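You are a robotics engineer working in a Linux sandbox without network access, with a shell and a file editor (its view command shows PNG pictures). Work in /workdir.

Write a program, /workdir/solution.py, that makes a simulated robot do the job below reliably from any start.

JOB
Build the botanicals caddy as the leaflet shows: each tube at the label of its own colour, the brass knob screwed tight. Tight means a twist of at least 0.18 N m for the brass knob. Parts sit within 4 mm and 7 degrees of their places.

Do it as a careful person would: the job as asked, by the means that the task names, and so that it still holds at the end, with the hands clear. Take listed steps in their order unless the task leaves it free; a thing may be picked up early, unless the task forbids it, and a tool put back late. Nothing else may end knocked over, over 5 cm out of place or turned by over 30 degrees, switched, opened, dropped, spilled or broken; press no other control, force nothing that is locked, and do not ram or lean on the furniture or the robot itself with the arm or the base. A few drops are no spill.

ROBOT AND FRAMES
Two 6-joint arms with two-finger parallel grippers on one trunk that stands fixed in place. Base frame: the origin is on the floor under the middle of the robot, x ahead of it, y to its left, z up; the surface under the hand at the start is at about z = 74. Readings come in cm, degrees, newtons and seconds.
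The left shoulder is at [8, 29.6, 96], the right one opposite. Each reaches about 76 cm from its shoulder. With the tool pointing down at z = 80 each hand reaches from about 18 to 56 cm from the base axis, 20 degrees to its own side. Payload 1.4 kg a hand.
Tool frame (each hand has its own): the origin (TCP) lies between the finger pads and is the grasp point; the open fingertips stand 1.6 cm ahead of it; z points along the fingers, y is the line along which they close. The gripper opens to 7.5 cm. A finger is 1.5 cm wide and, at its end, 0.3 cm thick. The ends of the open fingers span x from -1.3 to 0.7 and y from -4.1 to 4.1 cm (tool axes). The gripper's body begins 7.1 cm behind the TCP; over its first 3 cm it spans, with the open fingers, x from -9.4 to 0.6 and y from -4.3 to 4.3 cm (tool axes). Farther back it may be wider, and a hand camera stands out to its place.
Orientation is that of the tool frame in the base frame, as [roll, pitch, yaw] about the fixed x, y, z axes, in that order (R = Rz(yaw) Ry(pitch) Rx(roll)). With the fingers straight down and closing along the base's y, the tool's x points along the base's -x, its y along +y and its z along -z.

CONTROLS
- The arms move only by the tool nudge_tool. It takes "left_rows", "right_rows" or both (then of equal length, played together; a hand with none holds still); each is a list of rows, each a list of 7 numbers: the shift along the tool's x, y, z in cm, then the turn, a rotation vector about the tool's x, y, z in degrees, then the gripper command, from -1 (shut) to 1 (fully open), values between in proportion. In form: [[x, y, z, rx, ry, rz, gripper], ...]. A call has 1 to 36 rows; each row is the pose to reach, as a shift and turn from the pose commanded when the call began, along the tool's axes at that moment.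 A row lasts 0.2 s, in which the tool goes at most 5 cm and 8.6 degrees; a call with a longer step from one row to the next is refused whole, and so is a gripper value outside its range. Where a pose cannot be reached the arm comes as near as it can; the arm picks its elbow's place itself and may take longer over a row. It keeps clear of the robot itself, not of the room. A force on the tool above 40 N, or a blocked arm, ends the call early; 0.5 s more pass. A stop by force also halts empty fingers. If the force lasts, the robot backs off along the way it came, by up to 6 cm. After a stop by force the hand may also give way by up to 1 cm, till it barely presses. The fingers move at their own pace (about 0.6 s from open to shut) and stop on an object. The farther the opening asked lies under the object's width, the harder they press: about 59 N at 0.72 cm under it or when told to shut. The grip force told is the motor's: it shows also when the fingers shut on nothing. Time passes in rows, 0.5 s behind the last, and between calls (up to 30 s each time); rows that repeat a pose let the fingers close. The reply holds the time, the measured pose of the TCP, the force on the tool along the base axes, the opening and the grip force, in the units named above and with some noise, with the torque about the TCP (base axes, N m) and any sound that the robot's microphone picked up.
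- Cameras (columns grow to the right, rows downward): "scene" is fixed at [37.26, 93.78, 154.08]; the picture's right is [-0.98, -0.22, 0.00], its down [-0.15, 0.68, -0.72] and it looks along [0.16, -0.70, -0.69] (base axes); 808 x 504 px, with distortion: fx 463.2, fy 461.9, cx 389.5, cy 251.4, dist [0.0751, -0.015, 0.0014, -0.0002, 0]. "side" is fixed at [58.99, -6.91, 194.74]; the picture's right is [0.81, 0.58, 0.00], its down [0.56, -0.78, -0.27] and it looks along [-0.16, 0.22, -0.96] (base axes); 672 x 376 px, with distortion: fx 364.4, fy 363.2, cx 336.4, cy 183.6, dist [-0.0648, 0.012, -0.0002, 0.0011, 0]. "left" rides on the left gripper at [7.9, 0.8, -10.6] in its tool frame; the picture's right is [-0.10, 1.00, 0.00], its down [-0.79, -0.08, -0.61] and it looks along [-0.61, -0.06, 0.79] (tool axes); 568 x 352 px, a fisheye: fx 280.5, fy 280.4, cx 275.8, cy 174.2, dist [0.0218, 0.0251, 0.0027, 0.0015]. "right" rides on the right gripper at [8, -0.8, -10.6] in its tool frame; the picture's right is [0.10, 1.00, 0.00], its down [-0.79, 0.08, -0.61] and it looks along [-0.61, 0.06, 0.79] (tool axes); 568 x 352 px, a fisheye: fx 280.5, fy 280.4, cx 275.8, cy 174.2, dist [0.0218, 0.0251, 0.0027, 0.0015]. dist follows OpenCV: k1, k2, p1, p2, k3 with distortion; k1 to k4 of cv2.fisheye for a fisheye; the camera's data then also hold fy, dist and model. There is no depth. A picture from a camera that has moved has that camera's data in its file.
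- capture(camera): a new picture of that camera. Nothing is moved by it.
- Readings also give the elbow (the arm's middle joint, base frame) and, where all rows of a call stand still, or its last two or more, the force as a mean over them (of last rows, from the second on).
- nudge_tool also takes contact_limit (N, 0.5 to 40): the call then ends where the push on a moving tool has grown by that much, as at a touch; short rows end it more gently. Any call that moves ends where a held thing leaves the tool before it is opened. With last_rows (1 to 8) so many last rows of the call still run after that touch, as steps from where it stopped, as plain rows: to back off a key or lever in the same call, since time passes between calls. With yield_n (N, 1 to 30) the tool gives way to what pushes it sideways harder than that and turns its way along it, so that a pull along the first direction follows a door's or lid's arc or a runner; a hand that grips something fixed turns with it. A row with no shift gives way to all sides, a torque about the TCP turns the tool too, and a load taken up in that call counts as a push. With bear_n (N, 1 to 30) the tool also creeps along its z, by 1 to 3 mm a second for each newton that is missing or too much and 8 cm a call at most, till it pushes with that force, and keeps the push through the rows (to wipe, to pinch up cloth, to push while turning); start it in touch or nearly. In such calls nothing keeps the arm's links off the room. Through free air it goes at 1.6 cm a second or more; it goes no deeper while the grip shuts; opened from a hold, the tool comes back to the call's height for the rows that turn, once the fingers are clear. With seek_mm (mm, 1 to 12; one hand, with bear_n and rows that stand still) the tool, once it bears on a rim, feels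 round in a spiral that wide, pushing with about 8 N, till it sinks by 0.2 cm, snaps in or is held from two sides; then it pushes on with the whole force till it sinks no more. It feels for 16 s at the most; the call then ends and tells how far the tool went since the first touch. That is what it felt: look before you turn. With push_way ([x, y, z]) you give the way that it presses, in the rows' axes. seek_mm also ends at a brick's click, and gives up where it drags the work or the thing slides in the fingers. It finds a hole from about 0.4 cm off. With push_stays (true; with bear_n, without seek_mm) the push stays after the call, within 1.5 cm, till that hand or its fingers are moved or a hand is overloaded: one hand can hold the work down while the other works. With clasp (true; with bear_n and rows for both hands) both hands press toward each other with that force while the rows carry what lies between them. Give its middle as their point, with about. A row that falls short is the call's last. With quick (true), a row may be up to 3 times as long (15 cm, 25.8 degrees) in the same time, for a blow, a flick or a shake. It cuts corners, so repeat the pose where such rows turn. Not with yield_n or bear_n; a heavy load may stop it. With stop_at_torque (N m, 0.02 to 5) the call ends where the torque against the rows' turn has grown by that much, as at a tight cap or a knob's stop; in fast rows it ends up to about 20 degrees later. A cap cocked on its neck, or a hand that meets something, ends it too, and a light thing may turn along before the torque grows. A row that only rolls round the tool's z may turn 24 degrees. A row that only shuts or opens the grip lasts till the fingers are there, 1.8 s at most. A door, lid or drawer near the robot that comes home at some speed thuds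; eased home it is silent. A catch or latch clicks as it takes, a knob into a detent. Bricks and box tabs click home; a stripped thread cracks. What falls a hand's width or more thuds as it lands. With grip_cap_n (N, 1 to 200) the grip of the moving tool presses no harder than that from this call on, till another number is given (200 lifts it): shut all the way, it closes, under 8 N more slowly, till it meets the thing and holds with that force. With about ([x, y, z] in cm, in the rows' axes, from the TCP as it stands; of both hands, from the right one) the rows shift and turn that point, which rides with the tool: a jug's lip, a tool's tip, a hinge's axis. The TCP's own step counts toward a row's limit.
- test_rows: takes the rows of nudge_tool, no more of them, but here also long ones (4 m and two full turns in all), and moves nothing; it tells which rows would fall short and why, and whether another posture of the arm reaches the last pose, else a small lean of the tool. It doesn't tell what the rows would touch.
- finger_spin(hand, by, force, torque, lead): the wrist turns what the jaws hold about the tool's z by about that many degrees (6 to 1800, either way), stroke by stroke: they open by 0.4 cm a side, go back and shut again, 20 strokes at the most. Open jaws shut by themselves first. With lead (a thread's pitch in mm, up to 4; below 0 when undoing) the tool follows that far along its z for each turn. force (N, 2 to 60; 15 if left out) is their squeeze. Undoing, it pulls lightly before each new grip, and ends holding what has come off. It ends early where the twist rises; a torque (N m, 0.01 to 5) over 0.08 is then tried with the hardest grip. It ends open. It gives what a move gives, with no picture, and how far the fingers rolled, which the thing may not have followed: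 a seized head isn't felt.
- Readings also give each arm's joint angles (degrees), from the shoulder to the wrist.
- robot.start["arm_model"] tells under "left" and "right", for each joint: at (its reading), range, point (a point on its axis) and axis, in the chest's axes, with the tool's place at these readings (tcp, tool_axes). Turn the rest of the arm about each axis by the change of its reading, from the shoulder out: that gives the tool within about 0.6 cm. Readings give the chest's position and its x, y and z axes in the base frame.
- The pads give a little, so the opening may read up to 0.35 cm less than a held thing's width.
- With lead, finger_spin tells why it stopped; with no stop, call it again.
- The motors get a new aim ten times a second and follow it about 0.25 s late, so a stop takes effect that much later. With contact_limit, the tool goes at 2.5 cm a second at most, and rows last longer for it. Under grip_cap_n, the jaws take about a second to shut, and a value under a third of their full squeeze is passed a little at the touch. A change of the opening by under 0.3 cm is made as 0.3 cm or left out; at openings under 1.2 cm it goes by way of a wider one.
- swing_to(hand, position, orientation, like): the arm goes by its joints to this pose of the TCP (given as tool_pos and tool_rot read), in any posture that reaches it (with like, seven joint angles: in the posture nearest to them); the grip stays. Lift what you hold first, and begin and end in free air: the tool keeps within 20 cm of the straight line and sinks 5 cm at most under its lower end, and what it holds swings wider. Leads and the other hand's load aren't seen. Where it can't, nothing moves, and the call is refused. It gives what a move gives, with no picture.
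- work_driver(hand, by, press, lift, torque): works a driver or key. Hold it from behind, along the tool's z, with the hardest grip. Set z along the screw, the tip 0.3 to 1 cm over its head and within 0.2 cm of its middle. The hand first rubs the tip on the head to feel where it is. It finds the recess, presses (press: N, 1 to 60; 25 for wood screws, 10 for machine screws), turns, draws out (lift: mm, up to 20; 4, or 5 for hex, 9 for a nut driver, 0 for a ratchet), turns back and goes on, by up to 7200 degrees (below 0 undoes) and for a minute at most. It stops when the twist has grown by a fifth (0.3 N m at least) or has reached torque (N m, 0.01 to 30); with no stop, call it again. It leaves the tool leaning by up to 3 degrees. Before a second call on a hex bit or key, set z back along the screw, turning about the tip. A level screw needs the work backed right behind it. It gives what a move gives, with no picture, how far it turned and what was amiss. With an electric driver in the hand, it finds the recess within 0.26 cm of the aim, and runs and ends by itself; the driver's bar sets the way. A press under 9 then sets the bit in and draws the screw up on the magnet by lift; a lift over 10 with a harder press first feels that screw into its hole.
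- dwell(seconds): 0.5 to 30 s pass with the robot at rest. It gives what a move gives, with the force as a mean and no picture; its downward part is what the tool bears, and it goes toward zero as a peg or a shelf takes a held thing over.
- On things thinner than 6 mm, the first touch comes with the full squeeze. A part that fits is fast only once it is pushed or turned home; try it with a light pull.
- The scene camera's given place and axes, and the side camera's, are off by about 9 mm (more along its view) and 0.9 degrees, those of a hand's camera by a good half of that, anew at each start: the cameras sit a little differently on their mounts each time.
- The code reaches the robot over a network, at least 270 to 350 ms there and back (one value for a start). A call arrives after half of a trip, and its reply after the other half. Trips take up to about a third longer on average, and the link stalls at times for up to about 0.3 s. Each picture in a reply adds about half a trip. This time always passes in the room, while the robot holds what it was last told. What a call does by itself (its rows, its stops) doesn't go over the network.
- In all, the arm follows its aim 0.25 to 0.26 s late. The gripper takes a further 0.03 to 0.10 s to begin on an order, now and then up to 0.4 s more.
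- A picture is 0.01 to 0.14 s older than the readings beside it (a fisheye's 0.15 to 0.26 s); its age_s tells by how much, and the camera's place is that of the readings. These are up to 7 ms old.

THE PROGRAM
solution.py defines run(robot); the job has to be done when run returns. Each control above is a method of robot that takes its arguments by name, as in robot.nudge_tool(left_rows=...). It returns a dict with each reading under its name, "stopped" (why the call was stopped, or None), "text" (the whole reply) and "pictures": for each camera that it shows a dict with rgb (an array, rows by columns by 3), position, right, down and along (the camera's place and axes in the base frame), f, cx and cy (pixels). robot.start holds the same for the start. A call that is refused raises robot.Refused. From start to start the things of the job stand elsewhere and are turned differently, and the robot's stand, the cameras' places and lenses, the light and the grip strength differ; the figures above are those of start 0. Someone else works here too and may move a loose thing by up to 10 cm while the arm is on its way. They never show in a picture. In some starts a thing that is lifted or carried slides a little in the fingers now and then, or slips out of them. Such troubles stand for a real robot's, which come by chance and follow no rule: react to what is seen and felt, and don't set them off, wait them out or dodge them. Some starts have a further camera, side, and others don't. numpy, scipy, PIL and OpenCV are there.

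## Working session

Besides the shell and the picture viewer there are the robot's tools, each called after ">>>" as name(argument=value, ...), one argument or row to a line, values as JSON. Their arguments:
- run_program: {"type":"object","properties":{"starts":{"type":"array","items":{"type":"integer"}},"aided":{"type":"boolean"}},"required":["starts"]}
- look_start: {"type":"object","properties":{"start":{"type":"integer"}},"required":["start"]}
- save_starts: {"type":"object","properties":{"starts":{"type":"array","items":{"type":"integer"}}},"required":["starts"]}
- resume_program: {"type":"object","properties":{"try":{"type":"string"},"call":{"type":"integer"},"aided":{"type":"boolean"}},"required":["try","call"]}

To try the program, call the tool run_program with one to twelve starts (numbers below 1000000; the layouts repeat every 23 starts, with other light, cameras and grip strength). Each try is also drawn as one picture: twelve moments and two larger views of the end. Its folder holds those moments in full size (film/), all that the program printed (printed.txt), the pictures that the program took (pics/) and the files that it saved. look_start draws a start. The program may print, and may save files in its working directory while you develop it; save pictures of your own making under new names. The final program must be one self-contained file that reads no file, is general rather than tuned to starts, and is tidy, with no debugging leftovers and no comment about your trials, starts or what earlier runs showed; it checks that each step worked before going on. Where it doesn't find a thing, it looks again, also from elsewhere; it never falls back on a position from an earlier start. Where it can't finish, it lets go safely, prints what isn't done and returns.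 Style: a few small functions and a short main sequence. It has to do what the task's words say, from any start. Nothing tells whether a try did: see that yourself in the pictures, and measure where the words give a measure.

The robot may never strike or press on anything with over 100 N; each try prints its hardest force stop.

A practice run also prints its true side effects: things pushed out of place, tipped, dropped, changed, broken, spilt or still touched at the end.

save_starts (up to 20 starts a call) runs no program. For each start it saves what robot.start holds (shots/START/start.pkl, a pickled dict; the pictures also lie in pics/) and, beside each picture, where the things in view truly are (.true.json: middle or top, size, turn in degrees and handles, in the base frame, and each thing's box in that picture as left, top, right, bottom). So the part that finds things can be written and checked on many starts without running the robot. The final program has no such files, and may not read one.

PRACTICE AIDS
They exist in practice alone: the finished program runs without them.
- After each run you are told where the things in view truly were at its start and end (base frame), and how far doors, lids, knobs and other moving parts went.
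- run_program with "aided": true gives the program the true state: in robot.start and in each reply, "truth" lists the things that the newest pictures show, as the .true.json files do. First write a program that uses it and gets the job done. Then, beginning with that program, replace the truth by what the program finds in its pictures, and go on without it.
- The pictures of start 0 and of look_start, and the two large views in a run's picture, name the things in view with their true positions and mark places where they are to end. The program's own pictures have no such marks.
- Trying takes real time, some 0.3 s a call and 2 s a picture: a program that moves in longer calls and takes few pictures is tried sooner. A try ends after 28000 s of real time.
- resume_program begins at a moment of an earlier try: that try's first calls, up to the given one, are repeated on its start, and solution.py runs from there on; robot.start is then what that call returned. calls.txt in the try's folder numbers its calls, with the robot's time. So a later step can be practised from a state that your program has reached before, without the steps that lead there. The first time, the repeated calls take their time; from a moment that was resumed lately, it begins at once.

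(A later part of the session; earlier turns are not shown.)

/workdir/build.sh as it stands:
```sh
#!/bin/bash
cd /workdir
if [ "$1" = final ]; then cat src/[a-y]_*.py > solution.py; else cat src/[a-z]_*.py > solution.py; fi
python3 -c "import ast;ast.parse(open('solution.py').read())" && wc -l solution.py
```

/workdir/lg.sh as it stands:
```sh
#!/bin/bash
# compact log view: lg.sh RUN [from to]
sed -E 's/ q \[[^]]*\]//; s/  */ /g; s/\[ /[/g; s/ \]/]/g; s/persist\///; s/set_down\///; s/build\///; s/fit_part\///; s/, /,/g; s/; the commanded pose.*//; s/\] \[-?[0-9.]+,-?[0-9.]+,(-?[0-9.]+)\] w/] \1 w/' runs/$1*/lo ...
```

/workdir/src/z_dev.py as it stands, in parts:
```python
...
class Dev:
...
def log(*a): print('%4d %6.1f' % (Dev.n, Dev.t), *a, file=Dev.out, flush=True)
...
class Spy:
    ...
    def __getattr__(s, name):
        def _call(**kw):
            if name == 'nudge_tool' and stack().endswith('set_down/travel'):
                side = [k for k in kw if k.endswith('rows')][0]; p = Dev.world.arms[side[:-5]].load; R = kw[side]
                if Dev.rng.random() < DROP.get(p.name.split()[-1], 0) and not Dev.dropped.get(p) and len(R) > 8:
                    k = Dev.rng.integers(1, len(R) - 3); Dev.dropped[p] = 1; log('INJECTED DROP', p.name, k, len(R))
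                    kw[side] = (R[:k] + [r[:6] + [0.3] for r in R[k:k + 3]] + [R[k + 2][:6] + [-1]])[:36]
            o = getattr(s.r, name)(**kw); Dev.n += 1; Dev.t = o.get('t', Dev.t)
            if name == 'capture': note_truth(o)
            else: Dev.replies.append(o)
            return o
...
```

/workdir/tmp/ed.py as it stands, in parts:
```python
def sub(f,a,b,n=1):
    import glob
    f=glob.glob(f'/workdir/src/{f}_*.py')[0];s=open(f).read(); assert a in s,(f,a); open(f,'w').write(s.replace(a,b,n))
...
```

```bash
cd /workdir && cat src/f_job.py
```

```text
# ---------------------------------------------------------------- looking around

# Places for a hand to look from: ahead of, outward from and above its shoulder, heading, tilt.
LOOKOUTS = ((22, 2, 1, -12, 12), (26, -8, 6, -15, 32), (20, -10, -2, -35, 0), (26, 14, 4, 5, 24))
# Places to see the caddy from: heading, tilt, distance from the rod, height over the table.
BEARINGS = ((35, 25, 20, 24), (10, 40, 14, 19), (75, 20, 10, 24), (35, 35, 6, 19))
WATCH = (68, 35, 18, 18.5)


def hand_pose(heading, tilt):
    """The tool with its pads at the origin, tilted from straight down toward the heading."""
    return turn(Z, heading) @ turn(Y, 180 - tilt) @ inv(PAD)


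def go_lookout(arm, place=LOOKOUTS[0]):
    ahead, out, above, heading, tilt = place
    spot = arm.shoulder + (ahead, out * arm.outward, above)
    arm.travel(arm.overhead(shift(*spot) @ hand_pose(heading * arm.outward, tilt)))


def go_watch(world, arm, place=WATCH):
    heading, tilt, distance, height = place
    spot = shift(*world.base.pose()[:3, 3]) @ turn(Z, -heading * arm.outward) @ shift(-distance, 0, height)
    goal = arm.overhead(spot @ hand_pose(0, tilt))
    if norm((goal - arm.pose())[:, 3]) > 2:
        arm.opening = OPEN
        arm.travel(goal)


def survey(world, parts):
    """Check that these parts are where they were, and look from several places for those that aren't."""
    for place in LOOKOUTS:
        for arm in world.arms.values():
            go_lookout(arm, place)
        views = world.capture(*sorted(world.cameras, key=lambda name: name in world.arms))
        lost = [part for part in parts if part not in world.known() or not world.track(views, part)]
        for part in lost:
            world.find(views, part)
        if all(part.anchor is not None for part in lost):
            return


def take_bearing(world, arm, place):
    """Look at the base from one more place, to learn the errors of the arm and its camera."""
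    if world.base.anchor is None:
        raise Trouble("the base is nowhere to be seen")
    go_watch(world, arm, place)
    world.look([arm.side], world.base)


def take_stock(world):
    survey(world, world.parts)
    for part in (world.base, *world.sleeves):
        if part.anchor is None:
            raise Trouble(f"the {part.name} is nowhere to be seen")


def get_bearings(world):
    for side, arm in world.arms.items():
        view = View(world.cameras[side], world.robot.start["pictures"][side])
        world.fit(view, [Fingers(world.belief, np.eye(4), parent=arm)])
    survey(world, [world.base])
    for arm in world.arms.values():
        for place in BEARINGS:
            persist(world, world.base, take_bearing, arm, place)
        go_lookout(arm)
    persist(world, world.base, take_stock)


def recover(world, part):
    """Find out what has changed since a step with this part failed."""
    for arm in world.arms.values():
        if arm.load and arm.width < 1.5:
            arm.load.put(shift(z=-20) @ arm.load.pose())
            arm.load = None
            arm.grip(OPEN)
    held = [arm.load for arm in world.arms.values()]
    survey(world, [other for other in world.parts if (other is part or not other.parent) and other not in held])


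def persist(world, part, step, *details):
    """Do a step with a part; where it fails, look around and try again."""
    for attempt in range(8):
        try:
            if attempt:
                recover(world, part)
            return step(world, *details)
        except (Trouble, world.robot.Refused) as trouble:
            print(f"Looking again: {trouble}.")
    raise Trouble(f"there is no getting on with the {part.name}")


# ---------------------------------------------------------------- moving the parts

SPINS = [turn(Z, SECTOR * step / 6) for step in range(6 * len(WELLS))]
PROBES = [shift()] * 2 + [shift(*0.3 * turn(Z, angle)[:3, X]) for angle in (0, 144, 288, 72, 216)]


def grasps(part):
    """Ways to hold the part, in its own axes, each with a price; fingertips alone hold worst."""
    return sorted(((price + ((tilt - 35) / 20) ** 2, shift(z=part.shape.grip + up) @ hand_pose(0, tilt) @ shift(z=-back))
                   for price, up, back in ((0, 0, 0), (15, 0, 0.5), (40, 0.5, 0.5)) for tilt in range(10, 71, 5)),
                  key=lambda entry: entry[0])


def plan(world, arm, part, obstacles):
    """The cost of the best grasp for both taking and seating the part, and that grasp."""
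    start, seat, best = part.pose(), world.base.pose() @ part.seat, (np.inf, None)
    for price, grasp in grasps(part):
        if price < best[0]:
            pick = [arm.strain(start @ spin @ grasp, part.girth + 2.2, obstacles, 3) for spin in SPINS]
            place = [arm.strain(seat @ spin @ grasp, part.girth + 1, obstacles, part.mouths[0] + 1) for spin in SPINS]
            place = np.tile(np.reshape(place, (-1, 6)).min(0), len(WELLS)) if part.shape.hole else min(place)
            costs = price + np.add(pick, place)
            best = min(best, (costs.min(), SPINS[costs.argmin()] @ grasp), key=lambda entry: entry[0])
    return best


def pick_up(world, arm, part):
    """Close in on the part, looking on the way, take it and lift it."""
    grasp = plan(world, arm, part, world.obstacles(arm, part))[1]
    if grasp is None:
        raise Trouble(f"the {part.name} is out of reach")
    arm.opening = part.girth + 2.2
    arm.travel(shift(z=4) @ part.pose() @ grasp @ shift(z=-2.5))
    world.look([arm.side], part)
    arm.move(shift(z=1.5) @ part.pose() @ grasp)
    world.look([arm.side], part)
    arm.move(part.pose() @ grasp, 0.4)
    arm.trim(arm.hold, (part.pose() @ grasp @ PAD)[:3, 3], 0.15)
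    arm.take(part)
    arm.move(shift(z=3) @ arm.pose(), 0.5)


def lower(arm, goal, height, pace, **options):
    """Move the held part to this height above the goal."""
    arm.move(goal @ shift(z=height) @ inv(arm.load.pose()) @ arm.pose(), pace, **options)


def enter(world, arm, seat, mouth):
    """Lower the held part through a mouth so high over its seat, feeling around if it stands on the rim."""
    for attempt, probe in enumerate(PROBES):
        if attempt or mouth == arm.load.mouths[0]:
            lower(arm, world.base.pose() @ seat, mouth + 1.0, 0.6)
            world.look(world.arms, world.base, arm.load)
        goal = probe @ world.base.pose() @ seat
        lower(arm, goal, mouth + 0.4, 0.3)
        arm.trim(arm.load, goal[:3, 3])
        lower(arm, goal, mouth - 1.3, 0.2, free=False)
        world.look(world.arms, world.base, arm.load)
        if (inv(goal) @ arm.load.pose())[Z, 3] < mouth - 0.4:
            return
        lower(arm, goal, mouth + 1.8, 0.5)
    raise Trouble(f"the {arm.load.name} doesn't go in")


def let_go(world, arm, seat):
    part, arm.load = arm.load, None
    arm.grip(part.girth + 1)
    arm.hold.put(PAD, parent=arm)
    part.put(seat, (0.1, 0.1, 0.2, 1.5, 1.5, 2 * bool(part.shape.hole)), world.base)
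    arm.move(shift(z=3) @ arm.pose(), 0.7)


def set_down(world, arm):
    """Carry the held part to the caddy, put it in its seat and let go."""
    part, obstacles = arm.load, world.obstacles(arm, arm.load)
    grasp = inv(part.pose()) @ arm.pose()
    seats = [part.seat @ spin for spin in SPINS[::6 if part.shape.hole else 1]]
    costs = [arm.strain(world.base.pose() @ seat @ grasp, part.girth + 1, obstacles, part.mouths[0] + 1) for seat in seats]
    if min(costs) == np.inf:
        raise Trouble(f"the place of the {part.name} is out of reach")
    seat = seats[np.argmin(costs)]
    arm.travel(arm.overhead(world.base.pose() @ seat @ grasp))
    world.look(world.arms, world.base, part)
    for mouth in part.mouths:
        enter(world, arm, seat, mouth)
    lower(arm, world.base.pose() @ seat, 0, 0.6, free=False)
    let_go(world, arm, seat)
    world.look(world.arms, world.base, part)


def in_place(world, part):
    if part.parent is not world.base:
        return False
    off = inv(world.base.pose() @ part.anchor) @ part.pose()
    middle = (0, 0, part.shape.drums[-1][2] / 2)
    return norm(carry(off, middle) - middle) < 0.55 and norm(to_step(off)[3:]) < 6


def install(world, arm, part):
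    if part not in world.known() or world.base.anchor is None:
        raise Trouble(f"the {part.name} or the base is nowhere to be seen")
    if not in_place(world, part):
        go_watch(world, world.other(arm))
        if not arm.load:
            pick_up(world, arm, part)
        set_down(world, arm)
    if not in_place(world, part):
        raise Trouble(f"the {part.name} doesn't sit right")


def urgency(world, arm, tube, tubes):
    """How much harder this tube would be to put in last than now."""
    if tube.anchor is None:
        return -np.inf
    others = [other.skin(world.base.pose() @ other.seat) for other in tubes if other is not tube]
    last = plan(world, arm, tube, np.vstack([world.obstacles(arm, *tubes), *others]))[0]
    return min(last, 200) - plan(world, arm, tube, world.obstacles(arm, tube))[0]


# ---------------------------------------------------------------- the knob

PITCH = 0.125
TIGHT = 0.35  # N m as read, which leaves more than the 0.18 asked for beyond the joints' friction


def widest_swing(world, arm):
    """The tilt and the run of headings, clockwise, with which the hand can turn the knob farthest."""
    obstacles, best = world.obstacles(arm, world.knob), (0, [])
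    obstacles = obstacles[abs(flat(obstacles - world.base.pose()[:3, 3])) > 2]
    centre = shift(*carry(world.base.pose(), (0, 0, THREAD_START + KNOB.grip)))
    for tilt in range(20, 66, 5):
        run = []
        for heading in bearing(centre[:3, 3] - arm.shoulder) + np.arange(55, -56, -5):
            easy = arm.strain(centre @ hand_pose(heading, tilt), world.knob.girth + 1.8, obstacles) < 4
            run = run + [heading] if easy else []
            best = max(best, (tilt, run), key=lambda swing: len(swing[1]))
    if len(best[1]) < 6:
        raise Trouble("there is no room to turn the knob")
    return best


def stroke(arm, knob, swing):
    """Turn the knob through the swing unless it withstands the first bit; tell the angle, or else 0."""
    arm.move(swing[0])
    arm.trim(arm.hold, (swing[0] @ PAD)[:3, 3], 0.25)
    arm.grip(0)
    held, start = abs(arm.width - knob.girth) < 0.4, arm.pose()
    pressed = [shift(z=-0.1) @ pose for pose in swing]
    begun = held and arm.follow(pressed[:4], free=False)
    firm = arm.twist() > TIGHT
    if begun and not firm:
        arm.follow(pressed[4:], free=False, stop_at_torque=TIGHT - 0.1)
    angle = abs(to_step(arm.pose() @ inv(start))[-1])
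    arm.grip(knob.girth + 1.8)
    if not held:
        raise Trouble("the fingers missed the knob")
    return 0 if firm else angle


def tighten(world, arm):
    """Screw the knob down till it withstands two fresh grips in a row."""
    knob, angles = world.knob, []
    if knob.parent is not world.base or world.base.anchor is None:
        raise Trouble("the knob isn't seen on the rod")
    tilt, headings = widest_swing(world, arm)
    arm.opening = knob.girth + 1.8
    arm.travel(shift(*carry(knob.pose(), (0, 0, KNOB.grip + 3))) @ hand_pose(headings[0], tilt))
    while angles[-2:] != [0, 0]:
        if len(angles) > 60:
            raise Trouble("the knob doesn't get tight")
        if len(angles) % 6 == 0:
            world.look([arm.side], world.base)
        centre = shift(*carry(world.base.pose() @ knob.anchor, (0, 0, KNOB.grip)))
        angles.append(stroke(arm, knob, [centre @ hand_pose(heading, tilt) for heading in headings]))
        height = max(knob.anchor[Z, 3] - PITCH * angles[-1] / 360, STACK[3])
        knob.put(shift(z=height), (0.03, 0.03, 0.2, 0.3, 0.3, 0), world.base)
    arm.move(shift(z=3) @ arm.pose())
    world.look([arm.side], world.base)
    if (inv(world.base.pose()) @ knob.pose())[Z, 3] > STACK[3] + 0.4:
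        raise Trouble("the knob isn't screwed home")


# ---------------------------------------------------------------- the job

def build(world, undone):
    """Go through the leaflet's steps, striking each off the list when it is done."""
    left, right = world.arms.values()

    def fit_part(arm, part):
        persist(world, part, install, arm, part)
        undone.remove(part.name)

    get_bearings(world)
    far, near = sorted(world.sleeves, key=lambda part: -norm(part.pose()[:3, 3] - left.shoulder))
    for part, height in zip((far, world.plate, near), STACK):
        part.assign(shift(z=height), ROD_TOP)
        fit_part(left, part)
    for tube, well in zip(world.tubes, WELLS):
        tube.assign(shift(well.real, well.imag, WELL_FLOOR), STACK[1] + PLATE.drums[0][2], BASE_TOP)
    go_watch(world, left)
    while tubes := [tube for tube in world.tubes if tube.name in undone]:
        fit_part(right, max(tubes, key=lambda tube: urgency(world, right, tube, tubes)))
    world.knob.assign(shift(z=THREAD_START), ROD_TOP)
    fit_part(left, world.knob)
    go_lookout(right)
    persist(world, world.knob, tighten, left)
    undone.remove("tightening")


def withdraw(world, arm):
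    """Put back what the hand still holds, and take the hand away."""
    if arm.load and arm.width > 1.5:
        arm.travel(shift(z=3) @ arm.origin)
        arm.move(arm.origin, 0.3, free=False)
    arm.load = None
    arm.grip(min(arm.width + 1, OPEN))
    go_lookout(arm)


def run(robot):
    world = World(robot)
    undone = [part.name for part in world.parts[1:]] + ["tightening"]
    for step, detail in [(build, undone)] + [(withdraw, arm) for arm in world.arms.values()]:
        try:
            step(world, detail)
        except (Trouble, robot.Refused) as trouble:
            print(f"Stopping: {trouble}.")
    print(f"Not done: {', '.join(undone)}." if undone else "The caddy is built and its knob is tight.")
```

```bash
cd /workdir && ls runs && diff <(cat src/[a-z]_*.py) solution.py; ./lg.sh 011_start76 | tail -n 90
```

```text
003_start1
004_start1
005_start1
005_start2
005_start3
005_start4
006_start2
007_start2
007_start4
008_start2
008_start4
008_start9
009_start9
010_start49
010_start56
010_start57
010_start60
010_start62
010_start68
011_start70
011_start76
011_start82
1176a1177,1196
> DROP = dict(tube=1, knob=1)
> def build(world, undone):
>     left, right = world.arms.values()
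>     get_bearings(world)
>     for tube, well in zip(world.tubes, WELLS):
>         tube.assign(shift(well.real, well.imag, WELL_FLOOR), STACK[1] + PLATE.drums[0][2], BASE_TOP)
>     world.knob.assign(shift(z=THREAD_START), ROD_TOP)
>     for part, height in zip((world.sleeves[0], world.plate, world.sleeves[1]), STACK): part.assign(shift(z=height), ROD_TOP)
>     for part in (world.sleeves[0], world.plate): persist(world, part, install, left, part)
>     DROP['sleeve'] = 1
>     for arm, part in [(left, world.sleeves[1]), (left, world.knob)] + [(right, t) for t in world.tubes]:
>         try: install(world, arm, part)
>         except Trouble as e:
>             if arm.load: arm.load.put(shift(z=-20) @ arm.load.pose()); arm.load = None
>             arm.grip(OPEN)
>             for a in (left, right): go_lookout(a)
>             world.capture(*sorted(world.cameras, key=lambda name: name in world.arms))
>             Dev.ops.append(('find', world.parts.index(part)))
>             c, t = true_of(part); print(part.name, (c + (0, 0, 20)).round(0), t and (t['centre'], t['tilt']), flush=True)
>     undone.clear()
 46 122.0 l pick_up/move 7 [50.2 44.8 78.7] miss [-0.18 -0.05 -0.16] F [1.0,-0.5,1.1] 0.04 w 4.59
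 47 122.0 track sleeve ok 87 88 at [50.89 44.94 76.11] tilt 0.1 | err [-0.13 0.13 0.09] tt 0
 48 124.5 l pick_up/move 6 [50.4 44.9 77.4] miss [-0.04 0.11 -0.01] F [-1.8,-0.6,1.7] -0.01 w 4.59
 49 125.7 l pick_up/take/grip 1 [50.6 45. 77.5] F [-2.3,-0.4,1.2] 0.01 w 2.26
 50 128.3 l pick_up/move 9 [50.5 45. 80.2] miss [-0.08 0. -0.35] F [-0.3,0.0,-2.4] 0.03 w 2.26
 51 135.2 l travel 30 [52.7 4.7 93.5] miss [0.09 -0.13 -0.22] F [-3.0,2.2,-0.1] 0.04 w 2.26
 53 135.2 track base ok 65 78 62 79 80 61 at [52.92 4.32 81.02] tilt 0.1 | err [0.42 0.12 -0.08] tt 0 yawerr -0.6
 53 135.2 track sleeve ok 90 81 92 79 78 92 at [53.02 4.54 92.19] tilt 1.2 | err [-0. -0.08 0.07] tt 0
 54 138.1 l enter/lower/move 4 [52.7 4.4 92.9] miss [0.12 -0.12 0.36] F [1.2,-0.5,2.0] 0.0 w 2.26
 56 138.1 track base ok 62 80 61 79 80 61 at [52.92 4.32 81.02] tilt 0.1 | err [0.42 0.12 -0.08] tt 0 yawerr -0.6
 56 138.1 track sleeve ok 92 83 91 82 80 91 at [53.01 4.23 91.55] tilt 0.2 | err [-0.01 -0.09 0.04] tt 1
 57 141.5 l enter/lower/move 6 [52.5 4.5 91.9] miss [-0.07 -0.04 -0.06] F [-0.7,0.0,2.0] -0.04 w 2.26
 58 142.7 l enter/trim 2 [52.5 4.5 91.9] miss [-0.04 -0. -0.05] F [0.6,0.1,0.5] 0.02 w 2.26
 59 145.7 l enter/lower/move 11 [52.5 4.5 90.4] miss [-0.03 0. 0.15] F [-0.7,0.6,1.4] 0.03 w 2.26
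 61 145.7 track base ok 82 79 84 80 80 81 at [52.89 4.33 81.02] tilt 0.1 | err [0.39 0.13 -0.08] tt 0 yawerr -0.6
 61 145.7 track sleeve ok 89 79 88 80 79 88 at [52.87 4.31 89.09] tilt 0.1 | err [-0.03 -0.02 0.07] tt 1
 62 152.0 l lower/move 21 [52.5 4.5 79.4] miss [-0.03 0.03 0.04] F [-1.8,1.0,2.4] -0.05 w 2.26
 63 153.0 l let_go/grip 1 [52.6 4.5 79.5] F [0.2,-0.9,1.9] 0.02 w 3.35
 64 155.2 l let_go/move 7 [52.4 4.6 82.2] miss [-0.13 0.05 -0.3] F [0.5,0.6,-2.1] -0.03 w 3.35
 66 155.2 track base ok 78 78 79 78 79 77 at [52.86 4.33 81.02] tilt 0.1 | err [0.36 0.13 -0.08] tt 0 yawerr -0.6
 66 155.2 track sleeve ok 82 73 84 72 72 80 at [52.88 4.28 78.04] tilt 0.5 | err [-0.08 -0.05 0.01] tt 0
 66 155.2 PLAN left guide plate cost 3.1 tilt 25
 67 162.7 l pick_up/travel 25 [36.5 26.1 83.2] miss [0.06 -0.11 0.13] F [-0.1,-0.1,2.8] 0.01 w 4.65
 68 162.7 track guide plate ok 88 89 at [37.77 26.49 75.32] tilt 0.0 | err [-0.18 0.06 0.19] tt 0 yawerr -0.2
 69 165.7 l pick_up/move 8 [37.2 26.5 78.1] miss [-0.16 0. -0.14] F [-0.5,-0.2,0.8] 0.01 w 4.65
 70 165.7 track guide plate ok 86 87 at [37.78 26.51 75.31] tilt 0.0 | err [-0.16 0.08 0.18] tt 0 yawerr -0.1
 71 168.4 l pick_up/move 6 [37.4 26.5 76.7] miss [0.06 -0.02 0.05] F [1.8,-0.4,0.5] 0.03 w 4.65
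 72 170.1 l pick_up/take/grip 1 [37.4 26.5 76.7] F [0.1,-0.8,1.7] 0.01 w 2.48
 73 172.7 l pick_up/move 9 [37.1 26.6 79.6] miss [-0.38 0.14 -0.09] F [-0.8,-0.2,-2.8] 0.02 w 2.48
 74 178.5 l travel 25 [52.9 5. 92.] miss [0.14 0.19 -0.25] F [-5.1,3.2,-2.0] 0.04 w 2.48
 76 178.5 track base ok 78 72 78 75 76 77 at [52.78 4.33 81.03] tilt 0.1 | err [0.28 0.13 -0.07] tt 0 yawerr -0.6
 76 178.5 track guide plate ok 80 75 80 74 76 78 at [53.09 4.81 90.67] tilt 0.8 | err [0.01 -0.02 0.05] tt 1 yawerr -0.3
 77 181.6 l enter/lower/move 4 [52.4 4.7 91.] miss [-0.05 0.1 -0.71] F [5.0,-2.6,-0.2] 0.06 w 2.48
 79 181.6 track base ok 66 75 66 75 76 63 at [52.75 4.31 81.02] tilt 0.1 | err [0.25 0.11 -0.08] tt 0 yawerr -0.5
 79 181.6 track guide plate ok 81 74 81 74 74 80 at [52.63 4.48 89.51] tilt 1.2 | err [-0.02 -0.03 0.09] tt 1 yawerr -0.0
 80 184.4 l enter/lower/move 3 [52.3 4.6 91.1] miss [-0.15 0.04 -0.05] F [3.4,-0.6,0.0] 0.01 w 2.48
 81 185.7 l enter/trim 2 [52.5 4.5 91.2] miss [0.01 -0.02 0.04] F [4.4,-1.8,0.2] -0.01 w 2.48
 82 188.7 l enter/lower/move 11 [52.4 4.6 89.4] miss [-0. 0.2 -0.02] F [1.5,-0.3,0.0] 0.03 w 2.48
 84 188.7 track base ok 72 75 75 74 76 72 at [52.72 4.32 81.02] tilt 0.1 | err [0.22 0.12 -0.08] tt 0 yawerr -0.5
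 84 188.7 track guide plate ok 81 73 82 73 74 81 at [52.68 4.29 88.09] tilt 0.5 | err [0.05 -0.03 -0.04] tt 1 yawerr -0.3
 85 193.7 l lower/move 14 [52.4 4.7 82.9] miss [-0.04 0.11 0.11] F [1.2,-0.9,0.0] -0.02 w 2.48
 86 194.9 l let_go/grip 1 [52.6 4.6 82.9] F [1.1,-0.7,1.0] -0.01 w 3.47
 87 197.1 l let_go/move 7 [52.8 4.5 86.3] miss [0.24 -0.06 0.53] F [-3.9,1.4,-1.6] -0.04 w 3.47
 89 197.1 track base ok 78 73 79 72 73 77 at [52.71 4.31 81.02] tilt 0.1 | err [0.21 0.11 -0.08] tt 0 yawerr -0.4
 89 197.1 track guide plate ok 80 70 80 69 70 79 at [52.66 4.3 81.36] tilt 0.2 | err [-0.05 -0.12 0.04] tt 0 yawerr -0.3
 89 197.1 PLAN left sleeve cost 0.0 tilt 35
 90 205.6 l pick_up/travel 30 [42. 45.1 84.] miss [0.12 0.38 0.38] F [0.5,-0.3,2.4] 0.03 w 4.56
 91 205.6 track sleeve ok 89 92 at [43.56 45.63 76.13] tilt 0.1 | err [-0.04 0.11 0.1] tt 0
 92 208.5 l pick_up/move 8 [43.1 45.6 79.2] miss [0.05 -0.1 0.11] F [-2.8,-0.3,1.6] -0.07 w 4.56
 93 208.5 track sleeve ok 75 78 at [43.57 45.65 76.12] tilt 0.1 | err [-0.03 0.14 0.1] tt 0
 94 211.2 l pick_up/move 7 [43.1 45.5 77.5] miss [-0.05 0.04 -0.] F [0.2,0.2,1.8] -0.01 w 4.56
 95 212.9 l pick_up/take/grip 1 [43.1 45.5 77.5] F [0.5,0.4,2.0] 0.07 w 2.23
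 96 215.5 l pick_up/move 9 [43.1 45.4 80.7] miss [-0.01 -0.07 0.2] F [-0.8,0.1,-1.7] 0.06 w 2.23
 96 215.5 INJECTED DROP sleeve 8 30
 97 219.6 TROUBLE the sleeve is not in the fingers
 97 219.6 l travel 30 [43.9 40.8 94.] miss [-8.21 36.81 -0.27] F [1.7,1.3,-0.2] -0.01 w 0.0
 97 219.6 !! None ['heard: thud']
 98 220.9 l grip 1 [43.9 40.8 94.] F [1.0,0.4,0.0] 0.03 w 7.5
 99 225.2 l go_lookout/travel 17 [24.3 35.6 103.6] miss [-3.42 3.77 6.27] F [1.9,-0.6,2.0] 0.06 w 7.5
 100 230.4 r go_lookout/travel 22 [27.7 -31.9 97.7] miss [0.08 0.09 0.11] F [1.7,1.2,0.9] 0.05 w 7.5
 105 237.5 r go_watch/travel 22 [45.8 -13.1 92.4] miss [-0.01 -0.16 -0.04] F [-3.3,-0.9,0.0] 0.01 w 7.5
 105 237.5 PLAN left knob cost 0.0 tilt 35
 106 243.7 l pick_up/travel 25 [32.3 56.7 77.6] miss [-24.47 15.43 -5.24] F [-0.6,-0.9,1.7] 0.01 w 5.39
 107 243.7 track knob ok 57 57 at [58.31 42.44 75.81] tilt 0.1 | err [0.11 0.23 0.09] tt 0
 108 251.5 l pick_up/move 32 [38.7 59.7 81.8] miss [-19.38 17.62 3.57] F [-1.6,-2.0,2.2] 0.0 w 5.39
 109 251.5 track knob ok 41 57 at [57.98 42.87 75.81] tilt 0.1 | err [-0.22 0.66 0.09] tt 0
 111 267.1 l pick_up/move 67 [20.5 68.2 75.8] miss [-37.96 26.57 -1.09] F [-0.8,-2.4,0.5] -0.04 w 5.39
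 112 268.3 l pick_up/trim 2 [20.8 68. 75.8] miss [-0.03 0.71 0.32] F [-1.4,-1.4,2.5] 0.1 w 5.42
 113 269.5 l pick_up/trim 2 [20.9 67.9 75.8] miss [-0.17 0.84 0.36] F [-4.0,-3.3,3.3] 0.15 w 5.42
 114 270.7 l pick_up/trim 2 [21.3 67.7 75.9] miss [0.12 0.74 0.36] F [-2.7,-1.5,3.6] 0.14 w 5.42
 115 271.9 l pick_up/trim 2 [21.7 67.5 76.] miss [0.08 0.77 0.34] F [-2.8,-1.3,3.2] 0.11 w 5.42
 116 273.2 TROUBLE the knob is not in the fingers
 116 273.2 l pick_up/take/grip 1 [23.1 66.9 76.2] F [0.1,-0.9,1.3] -0.03 w 0.0
 117 274.6 l grip 1 [23.9 66.3 76.4] F [-0.7,-3.1,6.4] 0.1 w 7.47
 118 281.9 l go_lookout/travel 32 [14. 32. 98.1] miss [-13.75 0.09 0.55] F [1.0,-2.3,2.6] 0.01 w 7.5
 119 287.1 r go_lookout/travel 22 [27.8 -32. 97.6] miss [0.06 -0.05 0.01] F [1.7,-0.6,-0.3] -0.02 w 7.5
 124 289.9 l go_watch/travel 31 [13.9 32. 98.1] miss [-31.7 10.96 5.1] F [2.0,-2.3,1.5] 0.05 w 7.5
 124 289.9 !! None ["left hand out of reach,approached as far as the arm can: row 1 (row 1: the arm would meet the robot's body; short by 1.1 cm and 2.0 degrees)"]
 124 289.9 TROUBLE the left arm was stopped on its way
 125 290.9 r grip 1 [27.7 -32. 97.6] F [0.9,0.6,1.0] 0.02 w 7.5
 126 292.8 l go_lookout/travel 21 [13.5 31.2 98.9] miss [-14.15 -0.87 1.63] F [0.4,1.6,1.0] -0.04 w 7.5
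 126 292.8 !! None ["left hand out of reach,approached as far as the arm can: row 5 (row 5: the arm would meet the robot's body; short by 0.1 cm and 4.0 degrees)"]
 126 292.8 TROUBLE the left arm was stopped on its way
 127 293.8 l withdraw/grip 1 [13.5 31.2 98.9] F [0.4,2.1,2.5] -0.03 w 7.5
 128 295.8 l withdraw/go_lookout/travel 22 [13.2 30.5 99.6] miss [-14.63 -1.94 2.54] F [-0.3,0.7,0.3] -0.04 w 7.5
 128 295.8 !! None ["left hand out of reach,approached as far as the arm can: row 5 (row 5: the arm can't take that pose from this posture; short by 0.4 cm and 1.0 degree
 128 295.8 TROUBLE the left arm was stopped on its way
 129 296.8 r withdraw/grip 1 [27.7 -32. 97.5] F [1.7,-0.4,1.5] 0.03 w 7.5
 130 299.4 r withdraw/go_lookout/travel 9 [27.7 -32.1 97.3] miss [-0.06 -0.02 -0.1] F [-2.6,0.5,-1.0] 0.01 w 7.5
 130 299.4 END cpu 30
```

```bash
cd /workdir && cat tmp/ed.py && cd tmp && python3 - <<'E'
from ed import *
sub('z',"""            o = getattr(s.r, name)(**kw); Dev.n += 1; Dev.t = o.get('t', Dev.t)
""","""            o = getattr(s.r, name)(**kw); Dev.n += 1; Dev.t = o.get('t', Dev.t)
            if Dev.drop: o['stopped'] = 'injected'; Dev.drop = 0
""")
sub('z',"Dev.dropped[p] = 1; log(","Dev.dropped[p] = Dev.drop = 1; log(")
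E
cd .. && ./build.sh; grep -h -B3 -A3 'left the' runs/010*/log.txt | cut -c1-260 | head -40
```

```text
def sub(f,a,b,n=1):
    import glob
    f=glob.glob(f'/workdir/src/{f}_*.py')[0];s=open(f).read(); assert a in s,(f,a); open(f,'w').write(s.replace(a,b,n))
def cut(f,a,b,new):
    import glob
    f=glob.glob(f'/workdir/src/{f}_*.py')[0];s=open(f).read();i=s.index(a);j=s.index(b,i+1) if b else len(s);open(f,'w').write(s[:i]+new+s[j:])
1177 solution.py
  63  148.5 l build/fit_part/persist/pick_up/move 9 [51.1 22.1 78.7] miss [-0.37  0.04 -0.46] q [-0.   0.3 -0.1  0.9 -0.  -0.1] F [-0.2, 0.3, -3.2] [0.04, -0.06, -0.04] w 2.5
  64  150.4 TROUBLE the guide plate is not in the fingers
  64  150.4 l build/fit_part/persist/set_down/travel 25 [51.5 22.  89.3] miss [-11.55  24.92  -3.45] q [ 20.  -48.1  89.3 -41.8  -3.5  -3.4] F [-0.7, 0.3, -2.7] [0.04, -0.07, 0.0] w 0.0
  64  150.4    !! stopped in row 6 (left hand): the held thing left the tool; the commanded pose is now the measured one ['stopped in row 6 (left hand): the held thing left the tool; the commanded pose is now the measured one']
  65  151.6 l build/fit_part/persist/let_go/grip 1 [51.5 22.1 89.2]  F [-0.5, -0.2, 1.0] [0.02, -0.02, 0.01] w 3.5
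  66  153.8 l build/fit_part/persist/let_go/move 7 [51.8 22.  92.8] miss [ 0.34 -0.05  0.58] q [ 0.  -0.5  0.1 -1.2  0.1  0. ] F [0.3, 0.2, -0.4] [0.01, -0.09, 0.0] w 3.5
  67  158.4 l build/fit_part/persist/survey/go_lookout/travel 19 [27.8 31.8 97.9] miss [ 0.1  -0.16  0.33] q [-0.3 -0.5 -0.4  0.1  0.1 -0.3] F [0.2, -1.2, -1.8] [-0.05, 0.0, 0.0] w 3.5
--
 394  795.5 TROUBLE the knob doesn't go in
 395  799.7 TROUBLE the knob is not in the fingers
 395  799.7 l build/fit_part/persist/survey/go_lookout/travel 24 [32.2 25.  97.4] miss [ 4.52 -6.77 -0.42] q [-14.4   0.5   1.4 -12.7  -0.1 -10.7] F [-0.1, -1.3, -1.9] [0.0, -0.07, 0.07] w 0.0
 395  799.7    !! stopped in row 17 (left hand): the held thing left the tool; the commanded pose is now the measured one ['heard: thud', 'stopped in row 17 (left hand): the held thing left the tool; the commanded pose is now the measured one']
 396  800.9 l withdraw/grip 1 [32.3 25.  97.3]  F [0.0, -0.2, 0.5] [0.03, 0.02, 0.01] w 1.0
 397  804.1 l withdraw/go_lookout/travel 12 [28.4 32.  97.7] miss [ 0.59 -0.03  0.23] q [-0.3 -0.4 -0.3 -1.1 -0.2 -0.4] F [-1.4, -1.2, -1.0] [-0.02, -0.03, 0.05] w 1.0
 398  805.2 r withdraw/grip 1 [ 40.6 -19.4  93.2]  F [-0.3, 0.1, -0.1] [0.01, 0.02, -0.01] w 7.46
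--
 465 1063.5 l build/persist/tighten/stroke/move 27 [53.3 -5.6 89.4] miss [-0.02 -0.01  0.04] q [-0.   0.1 -0.2  0.3 -0.1 -0.1] F [-4.5, 7.7, -0.7] [-0.07, -0.03, 0.0] w 4.99
 466 1065.3 l build/persist/tighten/stroke/grip 1 [53.3 -5.8 89.4]  F [0.3, 0.3, 0.7] [-0.19, 0.0, -0.06] w 3.08
 467 1069.0 l build/persist/tighten/stroke 23 [52.4 -5.7 89.7] miss [-1.18 -0.6  -0.39] q [-12.9 -19.   38.  -42.4 -55.4 -49.9] F [0.0, -0.7, 0.5] [0.03, 0.04, 0.03] w 0.0
 467 1069.0    !! stopped in row 12 (left hand): the held thing left the tool; the commanded pose is now the measured one ['stopped in row 12 (left hand): the held thing left the tool; the commanded pose is now the measured one']
 468 1070.5 l build/persist/tighten/stroke/grip 1 [51.1 -7.3 89.8]  F [-4.7, -1.0, 0.9] [-0.02, -0.21, 0.04] w 5.0
 469 1074.4 l build/persist/tighten/stroke/move 15 [53.1 -5.9 89.4] miss [-0.08 -0.12  0.09] q [-0.1  0.1 -0.4  0.5  0.  -0.5] F [-1.1, 3.9, 0.3] [-0.02, 0.09, -0.06] w 5.04
 470 1075.7 l build/persist/tighten/stroke/trim 2 [53.4 -5.9 89.8] miss [ 0.18 -0.21  0.12] q [ 0.   0.4 -0.9  0.1  0.  -0.3] F [-1.0, 0.7, -0.2] [0.01, 0.08, -0.05] w 5.04
--
 476 1085.2 l build/persist/tighten/stroke/trim 2 [53.4 -5.5 89.2] miss [0.08 0.05 0.14] q [-0.1  0.1 -0.  -0.3 -1.  -0.1] F [1.9, -1.3, 1.4] [0.0, -0.03, -0.02] w 4.98
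 477 1087.0 l build/persist/tighten/stroke/grip 1 [53.4 -5.6 89.2]  F [-2.7, 4.5, 0.0] [-0.03, -0.08, -0.09] w 3.09
 478 1093.5 l build/persist/tighten/stroke 23 [53.6 -2.5 88.3] miss [-0.2   2.45 -1.34] q [ -0.6 -11.8  24.4 -23.1 -15.  -19.1] F [0.2, 0.3, 0.0] [0.01, 0.02, 0.01] w 0.0
 478 1093.5    !! stopped in row 21 (left hand): the held thing left the tool; the commanded pose is now the measured one ['stopped in row 21 (left hand): the held thing left the tool; the commanded pose is now the measured one']
 479 1094.8 l build/persist/tighten/stroke/grip 1 [53.5 -2.6 88.3]  F [0.5, -0.2, 0.3] [0.02, 0.07, -0.03] w 5.05
 480 1100.5 l build/persist/tighten/stroke/move 23 [53.1 -5.8 89.3] miss [-0.16 -0.2  -0.04] q [-0.1 -1.4  2.9 -2.9  0.8  1.2] F [-5.3, 7.8, -0.2] [-0.06, 0.01, -0.04] w 5.05
 481 1102.3 l build/persist/tighten/stroke/grip 1 [53.1 -5.8 89.4]  F [0.0, 0.7, 1.4] [0.05, 0.1, -0.09] w 3.07
 482 1105.9 l build/persist/tighten/stroke 23 [51.9 -5.8 88.6] miss [-1.55 -0.71 -1.59] q [-16.3 -16.7  35.5 -38.9 -68.4 -58.1] F [0.4, -0.3, -0.6] [-0.02, 0.0, -0.02] w 0.0
 482 1105.9    !! stopped in row 10 (left hand): the held thing left the tool; the commanded pose is now the measured one ['stopped in row 10 (left hand): the held thing left the tool; the commanded pose is now the measured one']
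 483 1107.3 l build/persist/tighten/stroke/grip 1 [51.1 -7.3 88.6]  F [-3.3, -1.2, -0.4] [-0.02, -0.11, 0.04] w 5.0
 484 1110.7 l build/persist/tighten/stroke/move 12 [53.3 -5.5 89.4] miss [0.12 0.19 0.09] q [ 0.2 -0.1 -0.   0.1  0.   0. ] F [-3.2, 6.2, -1.3] [-0.04, -0.01, 0.0] w 5.03
 485 1112.5 l build/persist/tighten/stroke/grip 1 [53.4 -5.7 89.6]  F [1.3, -1.0, 2.0] [-0.11, 0.11, -0.12] w 3.1
 486 1117.5 l build/persist/tighten/stroke 23 [52.9 -3.1 88.1] miss [-0.83  1.94 -1.9 ] q [ -6.4 -17.4  35.7 -35.8 -38.  -38.3] F [1.4, -0.1, 0.4] [0.07, 0.05, -0.01] w 0.0
 486 1117.5    !! stopped in row 16 (left hand): the held thing left the tool; the commanded pose is now the measured one ['stopped in row 16 (left hand): the held thing left the tool; the commanded pose is now the measured one']
 487 1118.9 l build/persist/tighten/stroke/grip 1 [52.9 -3.1 88.1]  F [1.1, -0.7, 0.8] [0.05, 0.07, -0.04] w 5.0
 488 1123.5 l build/persist/tighten/stroke/move 18 [53.  -6.  89.3] miss [-0.23 -0.31 -0.05] q [-0.4  0.6 -1.1  1.  -0.2 -0.1] F [-3.3, 5.6, -1.2] [-0.06, 0.0, -0.02] w 5.0
```

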